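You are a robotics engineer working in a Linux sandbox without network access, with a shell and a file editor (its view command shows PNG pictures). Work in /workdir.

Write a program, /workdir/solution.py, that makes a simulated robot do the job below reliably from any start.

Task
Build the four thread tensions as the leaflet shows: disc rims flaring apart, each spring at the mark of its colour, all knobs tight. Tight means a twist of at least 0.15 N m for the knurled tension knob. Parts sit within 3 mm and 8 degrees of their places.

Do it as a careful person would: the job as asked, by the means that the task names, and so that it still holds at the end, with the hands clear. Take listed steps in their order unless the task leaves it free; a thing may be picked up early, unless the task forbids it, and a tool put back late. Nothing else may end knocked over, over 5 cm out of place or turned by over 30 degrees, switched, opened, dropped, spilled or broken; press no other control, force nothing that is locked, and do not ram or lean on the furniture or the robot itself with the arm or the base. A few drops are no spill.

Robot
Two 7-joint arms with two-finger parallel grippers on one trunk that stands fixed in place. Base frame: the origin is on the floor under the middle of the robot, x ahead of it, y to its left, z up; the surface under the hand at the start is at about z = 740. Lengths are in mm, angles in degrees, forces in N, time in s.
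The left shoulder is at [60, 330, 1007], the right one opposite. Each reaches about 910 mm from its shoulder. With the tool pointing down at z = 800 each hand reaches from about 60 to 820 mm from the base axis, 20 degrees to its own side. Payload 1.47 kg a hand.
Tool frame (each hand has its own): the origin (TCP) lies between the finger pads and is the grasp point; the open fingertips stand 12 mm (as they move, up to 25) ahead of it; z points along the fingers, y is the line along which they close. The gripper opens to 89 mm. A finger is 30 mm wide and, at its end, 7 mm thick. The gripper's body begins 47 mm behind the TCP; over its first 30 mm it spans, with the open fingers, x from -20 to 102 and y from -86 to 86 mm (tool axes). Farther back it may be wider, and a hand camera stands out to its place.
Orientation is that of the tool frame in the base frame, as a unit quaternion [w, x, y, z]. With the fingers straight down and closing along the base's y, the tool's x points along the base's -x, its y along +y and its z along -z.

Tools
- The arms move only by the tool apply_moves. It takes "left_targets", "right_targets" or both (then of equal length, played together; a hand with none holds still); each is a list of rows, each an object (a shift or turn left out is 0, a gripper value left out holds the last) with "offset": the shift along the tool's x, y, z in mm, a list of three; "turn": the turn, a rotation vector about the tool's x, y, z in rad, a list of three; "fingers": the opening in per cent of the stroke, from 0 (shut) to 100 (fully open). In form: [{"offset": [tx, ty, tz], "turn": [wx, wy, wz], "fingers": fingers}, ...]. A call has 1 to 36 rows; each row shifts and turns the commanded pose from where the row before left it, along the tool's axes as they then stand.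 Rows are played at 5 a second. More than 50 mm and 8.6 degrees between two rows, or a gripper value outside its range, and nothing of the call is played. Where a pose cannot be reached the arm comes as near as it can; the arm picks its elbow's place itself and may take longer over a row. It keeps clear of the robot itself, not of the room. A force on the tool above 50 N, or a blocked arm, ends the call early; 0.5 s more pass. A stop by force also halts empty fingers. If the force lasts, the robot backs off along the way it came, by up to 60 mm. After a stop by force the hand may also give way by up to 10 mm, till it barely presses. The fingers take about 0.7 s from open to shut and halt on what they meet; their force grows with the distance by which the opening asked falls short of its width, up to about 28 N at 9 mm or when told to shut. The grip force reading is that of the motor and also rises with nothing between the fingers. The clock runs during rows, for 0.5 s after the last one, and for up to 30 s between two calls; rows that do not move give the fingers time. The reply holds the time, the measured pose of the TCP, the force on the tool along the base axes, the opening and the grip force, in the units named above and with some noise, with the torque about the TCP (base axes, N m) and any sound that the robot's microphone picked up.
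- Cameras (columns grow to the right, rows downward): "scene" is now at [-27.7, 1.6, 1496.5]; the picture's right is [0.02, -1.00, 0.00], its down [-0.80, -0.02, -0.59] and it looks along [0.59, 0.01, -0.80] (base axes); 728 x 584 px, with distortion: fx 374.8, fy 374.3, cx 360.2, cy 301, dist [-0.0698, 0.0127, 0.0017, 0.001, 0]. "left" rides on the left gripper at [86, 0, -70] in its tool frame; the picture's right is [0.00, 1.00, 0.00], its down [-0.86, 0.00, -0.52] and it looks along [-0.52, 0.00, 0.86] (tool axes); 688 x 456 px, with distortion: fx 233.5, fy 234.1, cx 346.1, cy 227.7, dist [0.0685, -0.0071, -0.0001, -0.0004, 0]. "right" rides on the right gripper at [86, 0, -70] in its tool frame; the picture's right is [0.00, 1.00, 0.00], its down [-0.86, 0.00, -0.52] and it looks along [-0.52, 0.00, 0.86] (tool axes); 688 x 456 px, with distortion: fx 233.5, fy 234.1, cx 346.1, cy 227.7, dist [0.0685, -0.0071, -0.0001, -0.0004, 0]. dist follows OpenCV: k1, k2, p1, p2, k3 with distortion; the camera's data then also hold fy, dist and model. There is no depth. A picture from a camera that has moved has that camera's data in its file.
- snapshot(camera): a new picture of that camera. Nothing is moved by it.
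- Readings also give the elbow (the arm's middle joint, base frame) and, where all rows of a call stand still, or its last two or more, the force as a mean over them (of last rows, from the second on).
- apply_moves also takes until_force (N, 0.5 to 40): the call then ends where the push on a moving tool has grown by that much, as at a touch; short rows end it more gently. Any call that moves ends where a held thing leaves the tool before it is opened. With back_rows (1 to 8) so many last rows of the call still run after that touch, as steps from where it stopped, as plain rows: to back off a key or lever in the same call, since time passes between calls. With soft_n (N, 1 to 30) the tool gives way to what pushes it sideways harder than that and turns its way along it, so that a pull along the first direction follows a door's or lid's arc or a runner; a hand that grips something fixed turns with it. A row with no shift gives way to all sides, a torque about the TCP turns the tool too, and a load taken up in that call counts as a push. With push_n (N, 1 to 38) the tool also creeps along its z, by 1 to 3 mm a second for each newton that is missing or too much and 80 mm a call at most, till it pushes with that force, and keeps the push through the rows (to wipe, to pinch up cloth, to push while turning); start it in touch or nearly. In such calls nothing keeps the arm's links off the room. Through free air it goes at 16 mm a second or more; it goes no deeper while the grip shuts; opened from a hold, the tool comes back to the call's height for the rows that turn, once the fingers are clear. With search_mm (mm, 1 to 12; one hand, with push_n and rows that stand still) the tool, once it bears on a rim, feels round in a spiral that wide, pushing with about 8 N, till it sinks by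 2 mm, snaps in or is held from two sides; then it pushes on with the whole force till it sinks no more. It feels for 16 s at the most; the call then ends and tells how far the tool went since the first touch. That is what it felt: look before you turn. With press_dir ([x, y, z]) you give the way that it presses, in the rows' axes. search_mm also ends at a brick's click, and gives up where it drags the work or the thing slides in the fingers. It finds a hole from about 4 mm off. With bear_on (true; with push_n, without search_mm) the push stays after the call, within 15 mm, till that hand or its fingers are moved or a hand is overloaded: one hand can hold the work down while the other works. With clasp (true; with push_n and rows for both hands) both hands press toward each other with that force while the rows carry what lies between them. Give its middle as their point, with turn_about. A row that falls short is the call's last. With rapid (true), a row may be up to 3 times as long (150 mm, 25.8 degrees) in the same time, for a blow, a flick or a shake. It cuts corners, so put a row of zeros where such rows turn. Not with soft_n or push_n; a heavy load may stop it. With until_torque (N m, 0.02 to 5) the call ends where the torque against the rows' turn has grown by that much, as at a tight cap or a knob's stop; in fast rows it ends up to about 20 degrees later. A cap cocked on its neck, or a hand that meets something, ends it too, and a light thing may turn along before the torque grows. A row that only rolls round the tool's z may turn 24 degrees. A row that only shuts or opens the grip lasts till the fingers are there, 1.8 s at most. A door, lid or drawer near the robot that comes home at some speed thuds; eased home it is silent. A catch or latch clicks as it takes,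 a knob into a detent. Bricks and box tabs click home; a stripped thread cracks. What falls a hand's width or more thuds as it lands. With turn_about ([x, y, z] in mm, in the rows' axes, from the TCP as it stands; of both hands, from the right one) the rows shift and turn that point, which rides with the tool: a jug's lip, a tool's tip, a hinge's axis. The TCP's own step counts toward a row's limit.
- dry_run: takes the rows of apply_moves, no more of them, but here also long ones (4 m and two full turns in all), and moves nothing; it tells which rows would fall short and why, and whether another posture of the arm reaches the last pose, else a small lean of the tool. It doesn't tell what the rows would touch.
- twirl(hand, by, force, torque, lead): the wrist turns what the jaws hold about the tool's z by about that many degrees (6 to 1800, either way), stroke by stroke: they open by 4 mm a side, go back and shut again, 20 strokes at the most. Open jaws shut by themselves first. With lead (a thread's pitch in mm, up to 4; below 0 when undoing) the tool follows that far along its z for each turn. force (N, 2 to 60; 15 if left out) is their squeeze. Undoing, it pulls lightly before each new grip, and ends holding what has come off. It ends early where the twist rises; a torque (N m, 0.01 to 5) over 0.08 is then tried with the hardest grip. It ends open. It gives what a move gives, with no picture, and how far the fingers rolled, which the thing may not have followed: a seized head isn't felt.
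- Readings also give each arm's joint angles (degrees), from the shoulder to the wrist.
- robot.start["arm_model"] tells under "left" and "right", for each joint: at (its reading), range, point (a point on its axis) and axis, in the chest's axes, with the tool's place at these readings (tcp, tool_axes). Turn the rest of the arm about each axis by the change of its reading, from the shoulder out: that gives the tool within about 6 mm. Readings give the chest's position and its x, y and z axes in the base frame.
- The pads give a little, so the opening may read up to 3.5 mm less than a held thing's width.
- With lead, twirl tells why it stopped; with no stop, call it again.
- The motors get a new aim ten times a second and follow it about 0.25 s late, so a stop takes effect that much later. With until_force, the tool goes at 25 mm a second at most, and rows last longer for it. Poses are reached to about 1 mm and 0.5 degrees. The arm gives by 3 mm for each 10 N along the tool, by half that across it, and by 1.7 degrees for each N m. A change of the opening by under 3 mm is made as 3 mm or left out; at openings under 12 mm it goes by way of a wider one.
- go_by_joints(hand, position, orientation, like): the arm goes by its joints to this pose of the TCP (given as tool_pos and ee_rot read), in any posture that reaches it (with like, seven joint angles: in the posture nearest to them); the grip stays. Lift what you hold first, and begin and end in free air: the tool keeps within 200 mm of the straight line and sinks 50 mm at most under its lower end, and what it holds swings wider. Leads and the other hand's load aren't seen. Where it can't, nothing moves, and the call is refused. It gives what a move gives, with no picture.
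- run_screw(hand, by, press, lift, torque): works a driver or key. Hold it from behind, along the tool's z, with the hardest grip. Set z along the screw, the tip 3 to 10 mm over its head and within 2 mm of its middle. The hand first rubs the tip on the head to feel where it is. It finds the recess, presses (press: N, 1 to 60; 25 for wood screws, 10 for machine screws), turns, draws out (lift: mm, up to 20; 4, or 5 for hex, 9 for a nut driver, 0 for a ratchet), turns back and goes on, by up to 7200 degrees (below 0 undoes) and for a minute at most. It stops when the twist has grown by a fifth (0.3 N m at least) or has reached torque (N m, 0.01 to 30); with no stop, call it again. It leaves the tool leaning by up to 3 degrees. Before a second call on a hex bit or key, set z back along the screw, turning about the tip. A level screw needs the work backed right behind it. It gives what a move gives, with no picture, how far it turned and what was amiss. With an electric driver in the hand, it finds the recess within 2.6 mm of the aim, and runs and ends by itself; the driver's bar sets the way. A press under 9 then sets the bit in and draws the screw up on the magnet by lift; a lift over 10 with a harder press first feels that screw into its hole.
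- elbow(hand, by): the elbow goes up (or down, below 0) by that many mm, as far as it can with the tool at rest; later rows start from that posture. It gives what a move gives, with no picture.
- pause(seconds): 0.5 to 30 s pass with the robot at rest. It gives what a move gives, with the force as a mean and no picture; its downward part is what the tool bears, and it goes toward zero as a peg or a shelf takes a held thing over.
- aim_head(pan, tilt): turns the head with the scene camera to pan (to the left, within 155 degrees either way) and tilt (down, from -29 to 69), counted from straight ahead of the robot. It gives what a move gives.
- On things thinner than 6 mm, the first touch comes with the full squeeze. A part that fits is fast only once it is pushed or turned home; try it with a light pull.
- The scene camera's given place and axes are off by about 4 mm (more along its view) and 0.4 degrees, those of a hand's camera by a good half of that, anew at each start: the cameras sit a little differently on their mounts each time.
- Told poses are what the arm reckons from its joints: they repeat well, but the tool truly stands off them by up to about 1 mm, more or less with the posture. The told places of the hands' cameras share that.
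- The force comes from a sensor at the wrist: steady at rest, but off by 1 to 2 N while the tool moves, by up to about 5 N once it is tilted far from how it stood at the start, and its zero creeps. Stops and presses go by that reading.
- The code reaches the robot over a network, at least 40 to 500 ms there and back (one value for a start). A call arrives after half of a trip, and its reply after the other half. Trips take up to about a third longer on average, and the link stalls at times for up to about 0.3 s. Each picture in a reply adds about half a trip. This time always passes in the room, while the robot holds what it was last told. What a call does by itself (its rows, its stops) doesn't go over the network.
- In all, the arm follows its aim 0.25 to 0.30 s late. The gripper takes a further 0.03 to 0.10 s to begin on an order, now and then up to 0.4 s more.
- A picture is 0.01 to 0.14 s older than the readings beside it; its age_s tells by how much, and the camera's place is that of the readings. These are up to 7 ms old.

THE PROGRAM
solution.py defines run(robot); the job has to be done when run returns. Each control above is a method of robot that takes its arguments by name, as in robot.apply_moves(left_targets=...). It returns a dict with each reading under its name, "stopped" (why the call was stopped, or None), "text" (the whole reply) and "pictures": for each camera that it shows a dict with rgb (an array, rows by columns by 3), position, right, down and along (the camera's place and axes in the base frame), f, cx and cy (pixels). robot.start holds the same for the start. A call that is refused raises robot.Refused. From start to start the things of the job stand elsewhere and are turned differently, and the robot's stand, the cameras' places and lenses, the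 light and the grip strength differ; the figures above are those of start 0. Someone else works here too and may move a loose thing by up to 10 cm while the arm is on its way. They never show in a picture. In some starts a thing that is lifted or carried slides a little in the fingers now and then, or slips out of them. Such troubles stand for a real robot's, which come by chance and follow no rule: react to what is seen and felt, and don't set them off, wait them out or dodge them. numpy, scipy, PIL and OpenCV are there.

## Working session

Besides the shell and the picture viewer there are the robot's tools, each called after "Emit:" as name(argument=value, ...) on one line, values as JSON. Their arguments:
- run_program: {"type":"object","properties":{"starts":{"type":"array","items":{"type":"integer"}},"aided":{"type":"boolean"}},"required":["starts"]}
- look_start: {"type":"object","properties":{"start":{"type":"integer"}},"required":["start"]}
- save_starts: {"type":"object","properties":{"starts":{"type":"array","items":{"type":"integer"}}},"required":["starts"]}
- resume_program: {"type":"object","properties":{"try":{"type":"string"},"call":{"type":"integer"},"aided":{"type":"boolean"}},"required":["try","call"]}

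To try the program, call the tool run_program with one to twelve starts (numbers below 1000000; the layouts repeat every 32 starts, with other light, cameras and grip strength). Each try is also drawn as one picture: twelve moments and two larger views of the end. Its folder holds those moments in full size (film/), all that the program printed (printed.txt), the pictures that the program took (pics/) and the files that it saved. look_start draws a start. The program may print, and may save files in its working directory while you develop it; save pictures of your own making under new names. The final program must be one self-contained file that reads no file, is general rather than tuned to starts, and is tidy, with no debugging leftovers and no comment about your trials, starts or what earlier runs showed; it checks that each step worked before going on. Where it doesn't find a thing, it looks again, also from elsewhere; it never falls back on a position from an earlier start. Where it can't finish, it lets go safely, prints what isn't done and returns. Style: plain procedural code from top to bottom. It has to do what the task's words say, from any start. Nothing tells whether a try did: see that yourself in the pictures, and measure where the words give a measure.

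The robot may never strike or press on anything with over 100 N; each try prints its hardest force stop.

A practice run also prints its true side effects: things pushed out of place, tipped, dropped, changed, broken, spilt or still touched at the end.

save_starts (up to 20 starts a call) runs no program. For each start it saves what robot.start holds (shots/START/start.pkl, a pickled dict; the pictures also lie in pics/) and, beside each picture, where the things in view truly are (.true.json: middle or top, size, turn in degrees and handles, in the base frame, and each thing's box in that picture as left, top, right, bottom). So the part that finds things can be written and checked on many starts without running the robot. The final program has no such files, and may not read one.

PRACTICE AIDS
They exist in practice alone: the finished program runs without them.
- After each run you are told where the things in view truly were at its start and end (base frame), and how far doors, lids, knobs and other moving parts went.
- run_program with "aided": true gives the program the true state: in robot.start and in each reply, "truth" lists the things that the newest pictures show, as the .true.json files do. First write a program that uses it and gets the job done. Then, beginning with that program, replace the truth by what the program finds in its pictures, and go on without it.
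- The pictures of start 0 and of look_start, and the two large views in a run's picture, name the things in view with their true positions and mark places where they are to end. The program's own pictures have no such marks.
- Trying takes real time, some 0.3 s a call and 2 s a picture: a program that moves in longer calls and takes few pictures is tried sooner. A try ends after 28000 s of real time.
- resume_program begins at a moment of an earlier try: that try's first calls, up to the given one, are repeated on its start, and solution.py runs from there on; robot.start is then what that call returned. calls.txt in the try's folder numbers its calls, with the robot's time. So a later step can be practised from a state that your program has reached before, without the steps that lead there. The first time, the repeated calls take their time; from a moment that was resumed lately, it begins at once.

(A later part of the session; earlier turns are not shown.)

```bash
cd /workdir && ls && cat mk.sh && wc -l src/*.py && cat src/1_head.py src/2_pics.py
```

```text
cal0.pkl
cal0.py
crop.py
crop2.py
drops.py
ed.py
ev.py
exp1.py
exp2.py
fit_dev.py
geo.py
gym.py
lg.sh
lib0.py
lib1.py
log.txt
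mk.sh
mont.py
new
o1.txt
o2.txt
off.py
pics
runs
shots
sol_base.py
solution.py
src
src_bak_013
src_bak_015
start0
stats.py
t1.py
t10.py
t11.py
t12.py
t13.py
t14.py
t15.py
t16.py
t17.py
t18.py
t19.py
t2.py
t20.py
t21.py
t22.py
t3.py
t4.py
t5.py
t6.py
t7.py
t8.py
t9.py
t_survey.py
v
#!/bin/bash
cd /workdir
if [ "$1" = final ]; then cat src/[1-8]_*.py > solution.py; else cat src/[1-9]_*.py > solution.py; fi
python3 -c "import solution"
  136 src/1_head.py
  475 src/2_pics.py
   76 src/3_grip.py
  162 src/4_move.py
  223 src/5_survey.py
  523 src/6_work.py
   92 src/9_dev.py
 1687 total
"""Builds the four thread tensions: bush, steel disc, brass disc, spring and knob on each stud.

Lengths are in mm and places in the base frame. A part's place is the middle of its underside.
"""
import contextlib
import itertools

import cv2
import numpy as np
from scipy import ndimage
from scipy.optimize import least_squares, minimize
from scipy.signal import fftconvolve
from scipy.spatial.transform import Rotation

# The bench and the kit.
TABLE = 740.0
PANEL_TOP = TABLE + 18
STUD_TOP = PANEL_TOP + 60
PLATE_TOP = TABLE + 6
RACK_TOP = TABLE + 10
RACK_SEAT = TABLE + 36
STUD_PITCH = 62.0
STUD_BEHIND_MARK = 30.0
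PLATE = (-16.0, 76.0, 144.0)
PANEL = (-8.0, 58.0, 124.0)
MARK_SIZE = (12.0, 32.0)
THREAD_LEAD = 1.25
TIGHT = 0.22
LAYERS = ('bush', 'steel', 'brass', 'spring', 'knob')
HUES = {'yellow': 44.0, 'green': 130.0, 'red': 2.0, 'blue': 223.0}
SIZE = {'bush': (20.0, 16.0), 'steel': (34.0, 4.0), 'brass': (34.0, 4.0),
        'spring': (15.0, 24.0), 'knob': (27.4, 20.0)}
DISCS = ('steel', 'brass')
BODY = {'bush': (10.0, 0.3, 15.7), 'steel': (17.0, 0.0, 1.3), 'brass': (17.0, 2.7, 4.0),
        'spring': (7.5, 0.8, 23.2), 'knob': (13.5, 6.0, 19.5)}
CAP_RADIUS = 10.5
BOSS = (9.0, 0.0, 6.0)
HOLLOW_SIDE = {'steel': -1, 'brass': 1}
GROOVES = (9.75, 14.4)
BORE = {'bush': (4.75, 0.5, 15.5), 'steel': (4.8, 0.2, 3.8), 'brass': (4.8, 0.2, 3.8), 'spring': (5.4, 1.0, 23.0)}
RIGHTS_ITSELF = {'bush': 40, 'steel': 60, 'brass': 60, 'spring': 18, 'knob': 28}
BENCH = (230.0, 980.0, -500.0, 520.0)
ROOM = (100.0, 1120.0, -660.0, 680.0)
CELL = 2.0

# How well a picture has to agree with a part that is expected, and with one that is searched for.
STANDS = {'bush': 0.8, 'steel': 0.5, 'brass': 0.7, 'spring': 0.9, 'knob': 0.9}
SURE = {'bush': 1.05, 'steel': 0.55, 'brass': 0.8, 'spring': 1.05, 'knob': 0.85}

# The robot.
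HANDS = ('left', 'right')
SIDE = {'left': 1.0, 'right': -1.0}
STROKE = 88.8
WRIST_BACK = 247.0
WRIST_REACH = 628.0
TRAVEL = TABLE + 150
FRONT = 620.0
SQUEEZE = 9.0
TURNS = range(-105, 106, 15)
PUT_TILTS = (-10, 44)
STUD_SHIFTS = ((0, 0), (0, 0), (1.2, 0), (-1.2, 0), (0, 1.2), (0, -1.2), (2.4, 0), (-2.4, 0),
               (1.5, 1.5), (1.5, -1.5), (-1.5, 1.5), (-1.5, -1.5), (3.6, 0), (-3.6, 0))
UP = np.array([0.0, 0.0, 1.0])

state = {}


class Trouble(Exception):
    """Something that keeps the job from being finished."""


class Lost(Exception):
    """The part is not in the fingers, or no longer."""


def other_hand(hand):
    return HANDS[1 - HANDS.index(hand)]


def layer_of(kind):
    """Springs go by their colours, all other parts by the name of their layer."""
    return 'spring' if kind in HUES else kind


def level(angle):
    """The level unit vector at this heading in degrees."""
    return np.array([np.cos(np.radians(angle)), np.sin(np.radians(angle)), 0.0])


def heading(vector):
    return np.degrees(np.arctan2(vector[1], vector[0]))


def unit(vectors):
    return vectors / np.maximum(np.linalg.norm(vectors, axis=-1, keepdims=True), 1e-9)


def apart(a, b):
    """The distance of two places as seen from above."""
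    return np.linalg.norm((np.asarray(a) - b)[..., :2], axis=-1)


def lean_of(axis):
    """The angle between an axis and straight up."""
    return np.degrees(np.arccos(np.clip(axis[2], -1, 1)))


def square_to(axis):
    """Two unit vectors that stand square to the axis and to each other."""
    first = unit(np.cross(axis, np.eye(3)[np.argmin(np.abs(axis))]))
    return np.array([first, np.cross(axis, first)])


def rings(middle, axis, radii):
    """Rings of points round an axis, as an array of radii by angles."""
    angles = np.radians(np.arange(0, 360, 15))
    return middle + np.multiply.outer(radii, np.stack([np.cos(angles), np.sin(angles)], 1) @ square_to(axis))


def hull(kind, axis):
    """The points on which a part can rest, from its place."""
    (radius, low, high), height = BODY[layer_of(kind)], SIZE[layer_of(kind)][1]
    ends = [(radius, low), (radius, high), (min(radius, 10), 0), (min(radius, 10), height)]
    return np.concatenate([rings(along * axis, axis, size) for size, along in ends])


def middle_of(kind, place, axis):
    """The middle of the part's widest stretch, by which it is gripped."""
    return place + np.mean(BODY[layer_of(kind)][1:]) * axis


def turned(degrees):
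    """The matrix of a rotation vector given in degrees."""
    return Rotation.from_rotvec(np.radians(degrees)).as_matrix()


# ---------------------------------------------------------------- pictures

def remounted(pic, mount):
    """The picture with its camera shifted and turned in the camera's own axes."""
    return dict(pic, eye=pic['told_eye'] + mount[:3] @ pic['told_axes'],
                axes=turned(mount[3:]) @ pic['told_axes'])


def project(pic, points):
    """The pixels (column, row) at which these points show."""
    seen = (points - pic['eye']) @ pic['axes'].T
    depth = np.maximum(seen[..., 2], 1.0)
    x, y = np.clip(seen[..., 0] / depth, -2, 2), np.clip(seen[..., 1] / depth, -2, 2)
    k1, k2, p1, p2, k3 = pic['dist']
    r2 = x * x + y * y
    gain = 1 + r2 * (k1 + r2 * (k2 + r2 * k3))
    return np.stack([pic['cx'] + pic['f'] * (x * gain + 2 * p1 * x * y + p2 * (r2 + 2 * x * x)),
                     pic['cy'] + pic['fy'] * (y * gain + 2 * p2 * x * y + p1 * (r2 + 2 * y * y))], -1)


def sample(image, pixels):
    """The image's values at these pixels, zero outside it."""
    if image.ndim == 3:
        return np.stack([sample(image[..., k], pixels) for k in range(image.shape[2])], -1)
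    return ndimage.map_coordinates(image, [pixels[..., 1:], pixels[..., :1]], order=1)[..., 0]


def pixel_size(pic, point):
    return np.linalg.norm(point - pic['eye']) / pic['f']


def grid(region, z, step):
    """Points on a level grid over the region (x from, x to, y from, y to)."""
    x, y = np.meshgrid(np.arange(region[0], region[1], step),
                       np.arange(region[2], region[3], step), indexing='ij')
    return np.stack([x, y, np.full_like(x, z)], -1)


def around(place, reach):
    return place[0] - reach, place[0] + reach + 0.01, place[1] - reach, place[1] + reach + 0.01


def is_within(points, region):
    return np.all((points[..., :2] > region[::2]) & (points[..., :2] < region[1::2]), -1)


def prepared(raw, mount, fingers=None):
    """A picture ready for measuring: colours scaled by the bench's grey, the fingers masked out.

    fingers is the TCP's place, the tool's axes and the opening, for a hand's camera.
    """
    u, _, v = np.linalg.svd(np.array([raw['right'], raw['down'], raw['along']], float))
    pic = {key: raw[key] for key in ('f', 'fy', 'cx', 'cy', 'dist')}
    pic = remounted(dict(pic, told_eye=np.array(raw['position'], float), told_axes=u @ v), mount)
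    rgb = np.asarray(raw['rgb'], np.float32)
    free = np.ones(rgb.shape[:2], np.uint8)
    if fingers:
        pic['tcp'], axes, gap = fingers
        for low, high in finger_boxes(gap):
            corners = np.array(list(itertools.product(*zip(low - 1.5, high + 1.5))))
            pixels = project(pic, pic['tcp'] + corners @ axes.T)
            cv2.fillConvexPoly(free, cv2.convexHull(pixels.astype(np.int32)), 0)
    pic['free'] = free.astype(np.float32)
    pixels = project(pic, grid((300, 780, -250, 380), TABLE, 8))
    bench = sample(rgb, pixels)[sample(pic['free'], pixels) > 0.99]
    bench = bench[(np.ptp(bench, axis=1) < 0.25 * bench.max(1)) & (bench.max(1) > 50)]
    if len(bench) > 20:
        bench = bench[bench.sum(1) <= np.percentile(bench.sum(1), 75)]
    pic['rgb'] = rgb / (np.median(bench, 0) if len(bench) else np.float32(140))
    pic['hue'], pic['sat'], pic['value'] = cv2.split(cv2.cvtColor(pic['rgb'], cv2.COLOR_RGB2HSV))
    pic['likeness'] = {}
    return pic


def ramp(values, zero, one):
    return np.clip((values - zero) / (one - zero), 0, 1)


def likeness(pic, kind):
    """For each pixel, from 0 to 1, how much it looks like that kind of surface."""
    if kind not in pic['likeness']:
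        sat, value = pic['sat'], pic['value']
        if kind == 'bush':
            like = ramp(value, 0.7, 0.4) * ramp(sat * value, 0.2, 0.12)
        elif kind == 'knob':
            like = ramp(value, 0.45, 1.2) * ramp(sat, 0.45, 0.3)
        elif kind == 'steel':
            like = ramp(sat, 0.4, 0.25) * ramp(value, 0.3, 0.5)
        else:
            hue, width = {'brass': (47, 17), 'yellow': (47, 17), 'wood': (24, 13)}.get(kind) or (HUES[kind], 24)
            off = np.abs((pic['hue'] - hue + 180) % 360 - 180)
            width = {'red': 15, 'green': 35}.get(kind, width)
            pale, full = (0.13, 0.35) if kind == 'green' else (0.2, 0.5)
            like = ramp(off, width, width - 5) * ramp(sat, pale, full) * ramp(sat * value, 0.04, 0.1)
        pic['likeness'][kind] = like * pic['free']
    return pic['likeness'][kind]


def pixel_normals(pic, points, normals, tangents):
    """Unit vectors in the picture that stand square on an edge and point outward."""
    pixels = project(pic, points)
    along = unit(project(pic, points + 0.1 * tangents) - pixels)
    across = along[..., ::-1] * [1, -1]
    outward = np.sum(across * (project(pic, points + 0.1 * normals) - pixels), -1, keepdims=True)
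    return across * np.where(outward < 0, -1, 1)


def edges_along(pic, lines):
    """Reads rows of pixels that run from inside a thing out over a plain background.

    Gives for each row where the outermost edge lies (from -1 to 1), whether it is a clear one,
    and the colours inside and outside.
    """
    profile = sample(pic['rgb'], lines)
    inside, outside = profile[:, :3].mean(1), profile[:, -3:].mean(1)
    change = np.linalg.norm(profile - outside[:, None], axis=2)
    half, steps = change.max(1) / 2, lines.shape[1] - 1
    last = np.minimum(steps - np.argmax(change[:, ::-1] >= half[:, None], axis=1), steps - 1)
    before, after = np.take_along_axis(change, np.stack([last, last + 1], 1), 1).T
    offset = 2 * (last + (before - half) / np.maximum(before - after, 1e-6)) / steps - 1
    clear = (sample(pic['free'], lines).min(1) > 0.99) & (np.abs(offset) < 0.7) & (half > 0.07)
    return offset, clear & (change[:, -1] < 0.3 * half), inside, outside


# ---------------------------------------------------------------- the panel

def on_panel(panel, points):
    """Points given from the middle of the row of marks (behind, left, up), in the base frame."""
    return panel[:3] + np.asarray(points, float) @ turned([0, 0, panel[3]]).T


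def mark_place(index):
    return np.array([0.0, (1.5 - index) * STUD_PITCH, 0.0])


def stud_top(panel, index):
    return on_panel(panel, mark_place(index) + [STUD_BEHIND_MARK, 0, STUD_TOP - PANEL_TOP])


def find_marks(pic, region):
    """The row of four colour marks: the panel (x, y, z, turn) and its colours from the left."""
    step = 1.5
    points = grid(region, PANEL_TOP, step)
    pixels = project(pic, points)
    patches = []
    for colour in HUES:
        mask = (sample(likeness(pic, colour), pixels) > 0.5).astype(np.uint8)
        count, labels, stats, _ = cv2.connectedComponentsWithStats(mask)
        patches.append([(points[labels == k].mean(0), colour) for k in range(1, count)
                        if 150 < stats[k, cv2.CC_STAT_AREA] * step ** 2 < 750])
    best, found = 6.0, None
    for row in itertools.product(*patches):
        row = sorted(row, key=lambda patch: -patch[0][1])
        places = np.array([place for place, _ in row])
        panel = np.append(places.mean(0), heading(places[0] - places[3]) - 90)
        misfit = apart(places, on_panel(panel, [mark_place(k) for k in range(4)])).max()
        if misfit < best:
            best, found = misfit, (panel, [colour for _, colour in row])
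    return found


def mark_edges(pic, panel, colours):
    """Where the marks' edges show: points on the panel, their pixels and the edges' normals."""
    points, normals, names = [], [], []
    for index, colour in enumerate(colours):
        for axis, sign in itertools.product((0, 1), (-1, 1)):
            half, other = MARK_SIZE[axis] / 2, MARK_SIZE[1 - axis] / 2
            for along in np.arange(3 - other, other - 2.9, 1.5):
                points.append(mark_place(index) + sign * half * np.eye(3)[axis] + along * np.eye(3)[1 - axis])
                normals.append(sign * np.eye(3)[axis])
                names.append(colour)
    points, normals, names = np.array(points), np.array(normals), np.array(names)
    steps = np.linspace(-3, 3, 31)
    pixels = project(pic, on_panel(panel, points[:, None] + normals[:, None] * steps[:, None]))
    offset, good, inside, outside = edges_along(pic, pixels)
    good &= (outside.min(1) > 0.8) & (np.ptp(outside, axis=1) < 0.33 * outside.max(1))
    good &= np.linalg.norm(inside - outside, axis=1) > 0.4
    for colour in colours:
        good &= (names != colour) | (sample(likeness(pic, colour), pixels[:, 2]) > 0.4)
    points, normals, offset = points[good], normals[good], 3 * offset[good]
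    outward = normals @ turned([0, 0, panel[3]]).T
    seen = on_panel(panel, points + normals * offset[:, None])
    return points, project(pic, seen), pixel_normals(pic, seen, outward, np.cross(UP, outward))


def edge_misses(pic, panel, edges):
    points, pixels, normals = edges
    return np.sum((project(pic, on_panel(panel, points)) - pixels) * normals, -1)


def fit_mount(pairs, panel, colours):
    """The error in a hand camera's mount and the panel's place, from near and far views of the marks.

    The arm's own error depends on its posture, so each pair of views may see the panel a little shifted.
    """
    views = [(pic, number) for number, pair in enumerate(pairs) for pic in pair]
    start = np.r_[np.zeros(6), panel, np.zeros(3 * len(pairs))]
    spread = np.r_[2, 2, 3, 0.2, 0.2, 0.2, 30, 30, 0.7, 5, np.full(3 * len(pairs), 0.5)]
    marks = [mark_place(k) for k in range(4)]
    rows = [(pic, find_marks(pic, around(panel, 170))) for pic, _ in views]
    rows = [(pic, project(pic, on_panel(row[0], marks))) for pic, row in rows if row and row[1] == colours]
    if len(rows) < 3:
        return None

    def scenes(x):
        return [(remounted(pic, x[:6]), x[6:10] + np.append(x[10:].reshape(-1, 3)[k], 0)) for pic, k in views]

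    def rough(x):
        misses = [project(remounted(pic, x[:6]), on_panel(x[6:10], marks)) - pixels for pic, pixels in rows]
        return np.r_[np.ravel(misses), (x - start) / spread]

    def fine(x):
        misses = [edge_misses(*scene, found) for scene, found in zip(scenes(x), edges)]
        return np.r_[np.concatenate(misses), (x - start) / spread / 2]

    x = least_squares(rough, start, loss='soft_l1').x
    for _ in range(3):
        edges = [mark_edges(*scene, colours) for scene in scenes(x)]
        x = least_squares(fine, x, loss='soft_l1', f_scale=0.7).x
    misses = fine(x)[:-len(x)]
    return (x[:6], x[6:10]) if len(misses) > 300 and np.median(np.abs(misses)) < 0.5 else None


def refit_panel(pic, panel, colours):
    """The panel as this picture shows it, which takes out the arm's own error in this posture."""
    spread = np.array([2.0, 2.0, 1.5, 0.4])
    x = panel
    for _ in range(3):
        edges = mark_edges(pic, x, colours)
        if len(edges[0]) < 30:
            return None
        x = least_squares(lambda x: np.r_[edge_misses(pic, x, edges), (x - panel) / spread],
                          x, loss='soft_l1', f_scale=0.5).x
    return x


# ---------------------------------------------------------------- loose parts

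def edge_model(kind, place, eye, axis, shape):
    """A part's edges as seen from the eye: points from its place, outward normals and tangents.

    shape is 'cap' for a knob's pale cap, 'outline' for the outline alone, 'all' for the edges within it too.
    """
    radius, low, high = (CAP_RADIUS, 20.0, 20.0) if shape == 'cap' else BODY[layer_of(kind)]
    above = (eye - place) @ axis
    toward = eye - place - above * axis + 1e-6
    angles = np.radians(np.arange(-177.5, 180, 5))
    radial = np.cos(angles)[:, None] * unit(toward) + np.sin(angles)[:, None] * np.cross(axis, unit(toward))
    flank = np.arccos(min(1.0, radius / np.linalg.norm(toward)))
    near = np.abs(angles) < flank
    edges = []

    def add(size, height, which, normals):
        edges.append((size * radial[which] + height * axis, normals[which], np.cross(axis, radial[which])))

    ends = [(high, 1, above > high), (low, -1, above < low)]
    for height, sign, facing in ends:
        add(radius, height, near ^ facing, radial if facing else np.tile(sign * axis, (len(radial), 1)))
    count = int(0.35 * (high - low) * flank * np.linalg.norm(toward) / np.linalg.norm(eye - place))
    for side in radial[[np.argmin(np.abs(angles - flank)), np.argmin(np.abs(angles + flank))]]:
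        heights = np.linspace(low, high, count + 2)[1:-1, None]
        edges.append((radius * side + heights * axis, np.tile(side, (count, 1)), np.tile(axis, (count, 1))))
    for height, sign, facing in ends if shape == 'all' else ():
        every_other = np.arange(len(radial)) % 2 == 0
        if facing and kind == 'knob' and sign > 0:
            add(CAP_RADIUS, 20.0, np.ones_like(near), radial)
        elif facing and kind != 'knob':
            bore, *mouths = BORE[layer_of(kind)]
            back, front = mouths[::sign]
            sight = eye - place - back * axis - bore * radial
            through = bore * radial + (front - back) * (sight / (sight @ axis)[:, None] - axis)
            add(bore, front, every_other, radial)
            add(bore, back, every_other & (np.linalg.norm(through, axis=1) < bore - 0.6) & (kind not in DISCS), radial)
            add(GROOVES[1], 2 + sign, every_other & (HOLLOW_SIDE.get(kind) == sign), radial)
            add(radius, height, near & (kind == 'bush'), radial)
    return [np.concatenate(column) for column in zip(*edges)]


def edge_pixels(pic, kind, places, axis, shape):
    """For each place, the pixels of the part's edges; and the outward normals of those edges."""
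    middle = places.reshape(-1, 3).mean(0)
    points, normals, tangents = edge_model(kind, middle, pic['eye'], axis, shape)
    return project(pic, places[..., None, :] + points), pixel_normals(pic, middle + points, normals, tangents)


def contrast(pic, kind, places, axis=UP):
    """For each place, how much more the inside of the part's outline looks like it than the outside."""
    pixels, across = edge_pixels(pic, kind, places, axis, 'cap' if kind == 'knob' else 'outline')
    size = pixel_size(pic, places.reshape(-1, 3).mean(0))
    pixels, across = pixels[..., ::2, :], across[::2]
    inward, outward = (max(1.5 / size, 1), 1.6 / size) if kind == 'knob' else (max(1.1 / size, 1), max(1.4 / size, 1.2))
    like = likeness(pic, kind)
    return np.mean(sample(like, pixels - inward * across) - sample(like, pixels + outward * across), -1)


def edginess(pic, kind, places, axis=UP, shape='outline'):
    """For each place, from about 0 to 1, how much of the part's edges the picture shows."""
    pixels, across = edge_pixels(pic, kind, places, axis, shape)
    step = np.linalg.norm(sample(pic['rgb'], pixels + 0.8 * across) - sample(pic['rgb'], pixels - 0.8 * across), axis=-1)
    return 0.2 + np.sum((step / (step + 0.4) - 0.2) * sample(pic['free'], pixels), -1) / 90


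def best_place(pic, kind, near, reach):
    """The best place for such a part within reach of a guess, and its contrast there."""
    for reach, step in ((reach, 1.5), (1.5, 0.5)):
        places = grid(around(near, reach), near[2], step).reshape(-1, 3)
        scores = contrast(pic, kind, places)
        near = places[np.argmax(scores)]
    return near, scores.max()


def sightings(pic, kind, region):
    """Places in the region where a part of this kind seems to stand, each with its contrast."""
    width, height = SIZE[layer_of(kind)]
    foot = RACK_SEAT if kind in DISCS else TABLE
    step = 2.0
    points = grid(region, foot + (height if kind == 'knob' else height / 2), step)
    pixels = project(pic, points)
    like = sample(likeness(pic, kind), pixels)
    if kind == 'knob':
        dark = ndimage.gaussian_filter(sample(likeness(pic, 'bush'), pixels), 10 / step)
        like = ramp(like, 0.6, 1) * ramp(dark, 0.05, 0.15)
    if kind == 'steel':
        like = like * ramp(ndimage.gaussian_filter(sample(likeness(pic, 'wood'), pixels), 16 / step), 0.1, 0.25)
    blob = ndimage.gaussian_filter(like, 0.25 * width / step) - ndimage.gaussian_filter(like, 0.8 * width / step)
    peaks = (blob == ndimage.maximum_filter(blob, int(width / step))) & (blob > 0.15)
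    found = []
    for point in points[peaks]:
        place, score = best_place(pic, kind, np.r_[point[:2], foot], 7.5)
        if score > 0.33:
            found.append((place, score))
    found.sort(key=lambda sighting: -sighting[1])
    return [(place, score) for k, (place, score) in enumerate(found)
            if all(apart(place, other) > width for other, _ in found[:k])]


def refined(merit, kind, place, axis, shifts, pivots=()):
    """Moves a part along the shifts and turns it about the pivots to the most merit. Gives place, axis and merit."""
    half = SIZE[layer_of(kind)][1] / 2
    shifts, pivots = np.reshape(shifts, (-1, 3)), np.reshape(pivots, (-1, 3))

    def posed(x):
        along = turned(6 * x[len(shifts):] @ pivots) @ axis
        return place + x[:len(shifts)] @ shifts + half * (axis - along), along

    count = len(shifts) + len(pivots)
    first = np.vstack([np.zeros(count), 0.6 * np.eye(count)]) - 0.15
    found = minimize(lambda x: 0.002 * x @ x - merit(*posed(x)), first[0], method='Nelder-Mead',
                     options={'initial_simplex': first, 'xatol': 0.03, 'fatol': 1e-3})
    return (*posed(found.x), -found.fun)


def fit_edges(pic, kind, place, axis, shifts, shape='all'):
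    return refined(lambda *pose: edginess(pic, kind, *pose, shape), kind, place, axis, shifts)


# ---------------------------------------------------------------- parts that lie anyhow

def ring_kernel(low, high, step, wave=0):
    """Weights on a ring between two radii; with a wave they are complex and wind round it that often."""
    x, y = np.meshgrid(*[np.arange(-14, 15) * step] * 2, indexing='ij')
    ring = (np.hypot(x, y) >= low) & (np.hypot(x, y) <= high)
    return ring * np.exp(1j * wave * np.arctan2(y, x)) / ring.sum()


def presence(pic, kind, points, step):
    """For each point of a level grid, how much its surroundings look like such a part.

    Discs are known by their rim and hole, all else as a patch of its colour.
    """
    pixels = project(pic, points)
    like = sample(likeness(pic, 'bush' if kind == 'knob' else kind), pixels)
    if kind not in DISCS:
        like = cv2.morphologyEx(like, cv2.MORPH_CLOSE, np.ones((15, 15) if kind == 'knob' else (3, 3), np.uint8))
        size = min(SIZE[layer_of(kind)]) / step
        return ndimage.gaussian_filter(like, 0.25 * size) - ndimage.gaussian_filter(like, 0.8 * size)
    down, across = np.gradient(sample(pic['rgb'], pixels), axis=(0, 1))
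    edges = np.sum((down - 1j * across) ** 2, -1) * sample(pic['free'], pixels)
    edges /= np.abs(edges) + 0.1 * np.sqrt(np.abs(edges)) + 1e-9
    rim, hole = (np.clip(fftconvolve(edges, ring_kernel(*radii, step, 2), 'same').real, 0, 1)
                 for radii in ((14.5, 17.5), (3.6, 5.8)))
    return np.sqrt(rim * hole) * fftconvolve(like, ring_kernel(7, 14, step), 'same').real


def suspects(pics, kind, near, reach):
    """Points within reach, at any height, round which the pictures show something like this part; best first."""
    step = 1.5
    points = np.array([grid(around(near, reach + 45), TABLE + z, step) for z in (4, 10, 16, 22, 30, 39, 52, 68, 86)])
    seen = np.array([sample(pic['free'], project(pic, points)) for pic in pics])
    scores = np.array([[presence(pic, kind, layer, step) for layer in points] for pic in pics])
    scores = np.sum(scores * seen, 0) / np.maximum(seen.sum(0), 1.5)
    peaks = (scores == ndimage.maximum_filter(scores, (17, 13, 13))) & (scores > 0.17) & (apart(points, near) < reach)
    return points[peaks][np.argsort(-scores[peaks])]


def dips(pic, points, step):
    """How much darker the picture is at these points than a step before and after them."""
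    before, at, after = (np.log(sample(pic['rgb'], project(pic, points + way * step)).sum(-1) + 0.3) for way in (-1, 0, 1))
    return np.clip(np.minimum(before, after) - at, 0, 0.3)


def groove_depth(pic, place, axis):
    """How plainly a disc shows the dark line that runs round its hollow side only."""
    middle = place + (2 + np.sign((pic['eye'] - place) @ axis)) * axis
    points = rings(middle, axis, GROOVES[0] + np.arange(-1.25, 1.3, 0.25))
    return dips(pic, points, 1.5 * pixel_size(pic, place) * unit(points - middle)).max(0).mean()


def coil_depth(pic, place, axis):
    """How plainly a spring that is seen from the side shows the gaps between its coils."""
    sight = pic['eye'] - place
    points = place + 7 * unit(sight - (sight @ axis) * axis) + np.arange(4, 20, 0.5).reshape(-1, 8, 1) * axis
    return np.median(dips(pic, points, 2 * axis).max(1))


def knob_cover(pic, places, axis):
    """For each place, how well the dark body and the pale cap of a knob lying there fill what the picture shows."""
    eye = pic['eye'] - places.reshape(-1, 3).mean(0)
    points = 11 * axis + grid((-18, 18.1, -18, 18.1), 0, 1.5)[..., :2].reshape(-1, 2) @ square_to(unit(eye))
    sights = unit(eye - points)
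    rays = points[:, None] + sights[:, None] * np.arange(-18, 18.1, 1.0)[:, None]
    along = rays @ axis
    across = np.linalg.norm(rays - along[..., None] * axis, axis=-1)
    solid = np.any([(across < radius) & (along > low) & (along < high) for radius, low, high in (BODY['knob'], BOSS)], (0, 2))
    on_top = points - 20 * axis + sights * ((20 - points @ axis) / (sights @ axis + 1e-9))[:, None]
    cap = (np.linalg.norm(on_top, axis=1) < CAP_RADIUS) & (eye @ axis > 20)
    pixels = project(pic, places[..., None, :] + points[solid | cap])
    dark, pale, free = (sample(image, pixels) for image in (likeness(pic, 'bush'), likeness(pic, 'knob'), pic['free']))
    return np.sum(np.where(cap[solid | cap], 2 * pale - 1.5 * free, dark - 0.6 * free), -1) / 90


def agreement(pics, kind, places, axis):
    """For each place, how well the pictures agree with such a part lying there along this axis."""
    if kind == 'knob':
        return np.mean([knob_cover(pic, places, axis) + 0.5 * edginess(pic, kind, places, axis) for pic in pics], 0)
    weight = 0.3 if kind == 'steel' else 1.0
    return np.mean([edginess(pic, kind, places, axis, 'all') + weight * contrast(pic, kind, places, axis) for pic in pics], 0)


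def fit_pose(pics, kind, middle, leans, floor):
    """The place, axis and score of the part that best explains the pictures.

    It is not to sink into the floor, and it is more likely to stand or lie on it than to lean or to be raised.
    """
    def merit(places, axis):
        raised = clearance(floor, places[..., None, :] + hull(kind, axis))
        aslant = ramp(abs((lean_of(axis) + 45) % 90 - 45), 0, 10) * (1 if kind in DISCS else 2)
        return agreement(pics, kind, places, axis) - 0.05 * (np.maximum(-raised - 0.5, 0) + aslant + ramp(raised, 0.5, 4))

    middles = middle + np.array([grid(around((0, 0), 4.5), z, 1.5) for z in (0, -5, -1, 3)])
    fits = []
    for lean in leans:
        guesses = []
        for turn in range(0, 360, 30 if lean % 180 else 360):
            axis = turned(lean * level(turn)) @ UP
            places = middles - middle_of(kind, 0, axis)
            places[0, ..., 2] -= clearance(floor, places[0, ..., None, :] + hull(kind, axis))
            scores = merit(places.reshape(-1, 3), axis)
            guesses.append((scores.max(), places.reshape(-1, 3)[np.argmax(scores)], axis))
        guesses.sort(key=lambda guess: -guess[0])
        fits += [refined(merit, kind, place, axis, np.diag([1, 1, 2]), square_to(axis)) for _, place, axis in guesses[:2]]
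    return max(fits, key=lambda fit: fit[2])


def fit_part(pics, kind, middle, floor):
    """The part of this kind that the pictures show round this point, whichever way up it lies."""
    leans = np.array([0, 18, 36] if kind in DISCS else [0, 45, 90, 135, 180] if kind == 'knob' else [0, 45, 90])
    if kind in DISCS:
        place, axis, _ = fit_pose(pics, kind, middle, leans, floor)
        hollow_up = np.mean([groove_depth(pic, place, axis) for pic in pics]) > 0.028
        leans = leans if hollow_up == (HOLLOW_SIDE[kind] > 0) else 180 - leans
    place, axis, score = fit_pose(pics, kind, middle, leans, floor)
    if kind in HUES and lean_of(axis) > 30:
        score *= ramp(np.mean([coil_depth(pic, place, axis) for pic in pics]), 0.02, 0.06)
    return {'kind': kind, 'place': place, 'axis': axis, 'score': score, 'stray': True}
```

```bash
cd /workdir && cat src/3_grip.py src/4_move.py
```

```text
# ---------------------------------------------------------------- the gripper and its room

def fingertip(gap):
    """How far the fingertips stand ahead of the TCP at this opening."""
    return np.interp(gap, [0, 13, 22, 34, 45, 65, STROKE], [24.5, 25.2, 25.1, 24.7, 23.5, 20, 12.4])


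def finger_boxes(gap):
    """Both fingers as boxes (low corner, high corner) in the tool frame."""
    tip, half = fingertip(gap), gap / 2
    boxes = []
    for wide, thick, front, back in ((15, 7.5, 0, 18), (15, 13, 18, 40), (17, 19, 40, 52), (20, 36, 52, 64)):
        boxes.append(([-wide, half, tip - back], [wide, half + thick, tip - front]))
        boxes.append(([-wide, -half - thick, tip - back], [wide, -half, tip - front]))
    boxes.append(([-20, -half - 52, -75], [20, half + 52, min(tip - 62, -42)]))
    return np.array(boxes, float)


def gripper_points(gap):
    """Points all over the fingers, the gripper's body, its camera and the wrist, in the tool frame."""
    body = [([0, -27, -100], [102, 27, -47]), ([-40, -62, -160], [40, 62, -70]), ([-50, -50, -280], [50, 50, -160])]
    points = []
    for low, high in [*finger_boxes(gap), *np.array(body, float)]:
        counts = np.ceil((high - low) / np.interp(high[2], [-70, -15], [14, 4])).astype(int) + 1
        block = np.stack(np.meshgrid(*map(np.linspace, low, high, counts)), -1).reshape(-1, 3)
        points.append(block[np.any((block == low) | (block == high), axis=1)])
    return np.concatenate(points)


def cells(points):
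    """The cells of the room's map in which these points lie."""
    rows = np.clip(np.rint((points[..., 0] - ROOM[0]) / CELL), 0, (ROOM[1] - ROOM[0]) / CELL - 1)
    columns = np.clip(np.rint((points[..., 1] - ROOM[2]) / CELL), 0, (ROOM[3] - ROOM[2]) / CELL - 1)
    return rows.astype(int), columns.astype(int)


def widened(heights, margin):
    size = 2 * int(round(margin / CELL)) + 1
    return cv2.dilate(heights, cv2.getStructuringElement(cv2.MORPH_ELLIPSE, (size, size)))


def seat_height(layers):
    """The height of a stack of so many layers."""
    return PANEL_TOP + sum(SIZE[layer][1] for layer in LAYERS[:layers])


def next_seat(index, camera='scene'):
    """Where the next part on this stud is to rest."""
    return np.r_[stud_top(state['panel'][camera], index)[:2], seat_height(state['built'][index])]


def skyline(but_part=None, but_stud=None):
    """A map of how high things stand on the bench, without one part or one stud."""
    posts = [(place, 8, RACK_SEAT + 7) for place in state['pins']]
    for part in state['parts']:
        points = part['place'] + hull(part['kind'], part['axis'])
        if part is not but_part:
            posts.append((points.mean(0), apart(points, points.mean(0)).max() - 0.01, points[:, 2].max()))
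    for index, built in enumerate(state['built']):
        stud = stud_top(state['panel']['scene'], index)
        guide = on_panel(state['panel']['scene'], mark_place(index) + [STUD_BEHIND_MARK + 22, -24, 0])
        posts.append((guide, 5, PANEL_TOP + 19))
        posts += [(stud, SIZE[LAYERS[k]][0] / 2, seat_height(k + 1)) for k in range(built)]
        if index != but_stud:
            posts.append((stud, 4, STUD_TOP))
    heights = np.full_like(state['ground'], TABLE)
    for place, radius, top in sorted(posts, key=lambda post: post[2]):
        row, column = cells(place)
        cv2.circle(heights, (int(column), int(row)), int(np.ceil(radius / CELL)), float(top), -1)
    return np.maximum(heights, state['ground'])


def clearance(heights, points):
    """How far the lowest of these points stays above the things under it."""
    return np.min(points[..., 2] - heights[cells(points)], -1)


# ---------------------------------------------------------------- moving

def command(name, **arguments):
    """Calls one of the robot's controls, and raises Lost if the held part has left the fingers meanwhile."""
    reply = state['reply'] = getattr(state['robot'], name)(**arguments)
    held = state['held']
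    if held and ('held thing left' in (reply['stopped'] or '') or reading(held['hand'], 'finger_gap') < held['gap'] - 3.5):
        state['held'] = None
        raise Lost
    return reply


def reading(hand, name):
    return state['reply'][f'{hand}_{name}']


def tool_pose(hand):
    w, x, y, z = reading(hand, 'ee_rot')
    return np.array(reading(hand, 'tool_pos'), float), Rotation.from_quat([x, y, z, w]).as_matrix()


def look(camera):
    raw = command('snapshot', camera=camera)['pictures'][camera]
    fingers = (*tool_pose(camera), reading(camera, 'finger_gap')) if camera in HANDS else None
    return prepared(raw, state['mount'][camera], fingers)


def shoulder(hand):
    return np.array([60.0, 330.0 * SIDE[hand], 1007.0])


def outward(hand, position):
    return heading(position - shoulder(hand))


def stretch(hand, position, axes):
    """How far from the shoulder the wrist has to be for this pose of the tool."""
    back = position - WRIST_BACK * axes[:, 2] - shoulder(hand)
    along = back @ axes[:, 2]
    return np.hypot(along, np.linalg.norm(back - along * axes[:, 2]) - 76)


def axes_of(angles):
    """The tool's axes from its lean (a level rotation vector) and the heading of its camera side."""
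    return turned([angles[0], angles[1], 0]) @ turned([0, 0, angles[2]]) @ np.diag([1.0, -1, -1])


def angles_of(axes, near):
    """The reverse of axes_of, with the heading as near as can be to a given one."""
    lean = unit(np.cross(-UP, axes[:, 2])) * np.degrees(np.arccos(np.clip(-axes[2, 2], -1, 1)))
    return np.array([lean[0], lean[1], near + (heading(turned(-lean) @ axes[:, 0]) - near + 180) % 360 - 180])


def tool_axes(yaw, tilt, roll=0.0):
    """The fingers tilted from straight down toward the heading yaw; without roll the camera is on that side."""
    return axes_of([*(tilt * level(yaw - 90))[:2], yaw + roll])


def glide(hand, *poses, step=45.0, gap=None, settle=2, **guard):
    """Moves the tool in straight lines through poses (position, axes). Tells whether it got there."""
    position, axes = tool_pose(hand)
    angles = angles_of(axes, outward(hand, position) + SIDE[hand] * reading(hand, 'joint angles')[6])
    rows = []
    for goal, goal_axes in poses:
        goal_angles = angles_of(goal_axes, outward(hand, goal))
        count = int(max(np.linalg.norm(goal - position) / step, np.linalg.norm(goal_angles - angles) / 7.5)) + 1
        for point, angles in zip(np.linspace(position, goal, count + 1)[1:],
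                                 np.linspace(angles, goal_angles, count + 1)[1:]):
            rows.append({'offset': (axes.T @ (point - position)).tolist(),
                         'turn': Rotation.from_matrix(axes.T @ axes_of(angles)).as_rotvec().tolist()})
            position, axes = point, axes_of(angles)
    rows += [{'offset': [0, 0, 0]} for _ in range(settle)]
    if gap is not None:
        rows[0]['fingers'] = 100 * gap / STROKE
    for first in range(0, len(rows), 36):
        if command('apply_moves', **{f'{hand}_targets': rows[first:first + 36]}, **guard)['stopped']:
            return False
    return True


def set_fingers(hand, gap):
    command('apply_moves', **{f'{hand}_targets': [{'fingers': 100 * gap / STROKE}]})


def shut_on(hand, width):
    """Shuts the fingers. Tells whether they have met something of this width."""
    set_fingers(hand, width - SQUEEZE)
    return abs(reading(hand, 'finger_gap') - width) < 3.5


def rise(hand, height=TRAVEL, step=25.0):
    position, axes = tool_pose(hand)
    if position[2] < height - 1:
        glide(hand, (np.r_[position[:2], height], axes), step=step)


def lower(hand, height, force, step=0.8):
    """Lowers the tool to that height or until it bears; a stop counts only if it gets no further."""
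    for _ in range(8):
        position, axes = tool_pose(hand)
        if glide(hand, (np.r_[position[:2], height], axes), step=step, settle=1, until_force=force):
            return True
        if position[2] - tool_pose(hand)[0][2] < 0.8:
            break
    return False


def is_at(hand, goal, goal_axes, within):
    position, axes = tool_pose(hand)
    return np.linalg.norm(position - goal) < within and np.trace(axes.T @ goal_axes) > 2.998


def in_the_open(position):
    """The nearest place that is high over the work and well in front of the leaflets."""
    return np.array([min(position[0], FRONT), position[1], max(position[2], TRAVEL + 25)])


def swing(hand, goal, axes):
    """Takes the arm by its joints to this pose, which brings its elbow up and unwinds its wrist."""
    x, y, z, w = Rotation.from_matrix(axes).as_quat()
    out = outward(hand, goal - WRIST_BACK * axes[:, 2])
    like = [-SIDE[hand] * out, 0, 0, 120, 0, 45, SIDE[hand] * (angles_of(axes, out)[2] - out)]
    try:
        command('go_by_joints', hand=hand, position=goal.tolist(), orientation=[w, x, y, z], like=like)
    except state['robot'].Refused:
        return False
    return is_at(hand, goal, axes, 10)


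def cross_over(hand, goal, goal_axes, gap=None):
    """Goes to a pose at travelling height or above, keeping in front of the leaflets. Tells whether it arrived."""
    rise(hand)
    position, axes = tool_pose(hand)
    wound = abs(reading(hand, 'joint angles')[2]) > 60
    if wound or apart(position, goal) > 100 or np.trace(axes.T @ goal_axes) < 2.7:
        glide(hand, (in_the_open(position), axes))
        if not swing(hand, in_the_open(goal), goal_axes):
            glide(hand, (np.r_[in_the_open(goal)[:2], goal[2]], goal_axes))
    glide(hand, (goal, goal_axes), gap=gap)
    if apart(tool_pose(hand)[0], goal) > 3:
        glide(hand, (goal + 4 * UP, goal_axes), (goal, goal_axes))
    return is_at(hand, goal, goal_axes, 6)


def travel(hand, goal, goal_axes, gap=None):
    """Takes the tool up, over and down to a pose, with the other hand out of the way. Tells whether it arrived."""
    for other in state['working'] - {hand}:
        park(other)
    state['working'] = {hand}
    above = np.r_[goal[:2], max(goal[2], TRAVEL)]
    if not cross_over(hand, above, goal_axes, gap):
        clear = np.array([430.0, 100.0 * SIDE[hand], 1000.0])
        cross_over(hand, clear, tool_axes(outward(hand, clear), 0))
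        if not cross_over(hand, above, goal_axes, gap):
            return False
    return goal[2] >= TRAVEL or glide(hand, (goal, goal_axes), step=20, until_force=8)


def park(hand):
    cross_over(hand, np.array([400.0, 480.0 * SIDE[hand], 990.0]), tool_axes(0, 0))
    state['working'] -= {hand}
```

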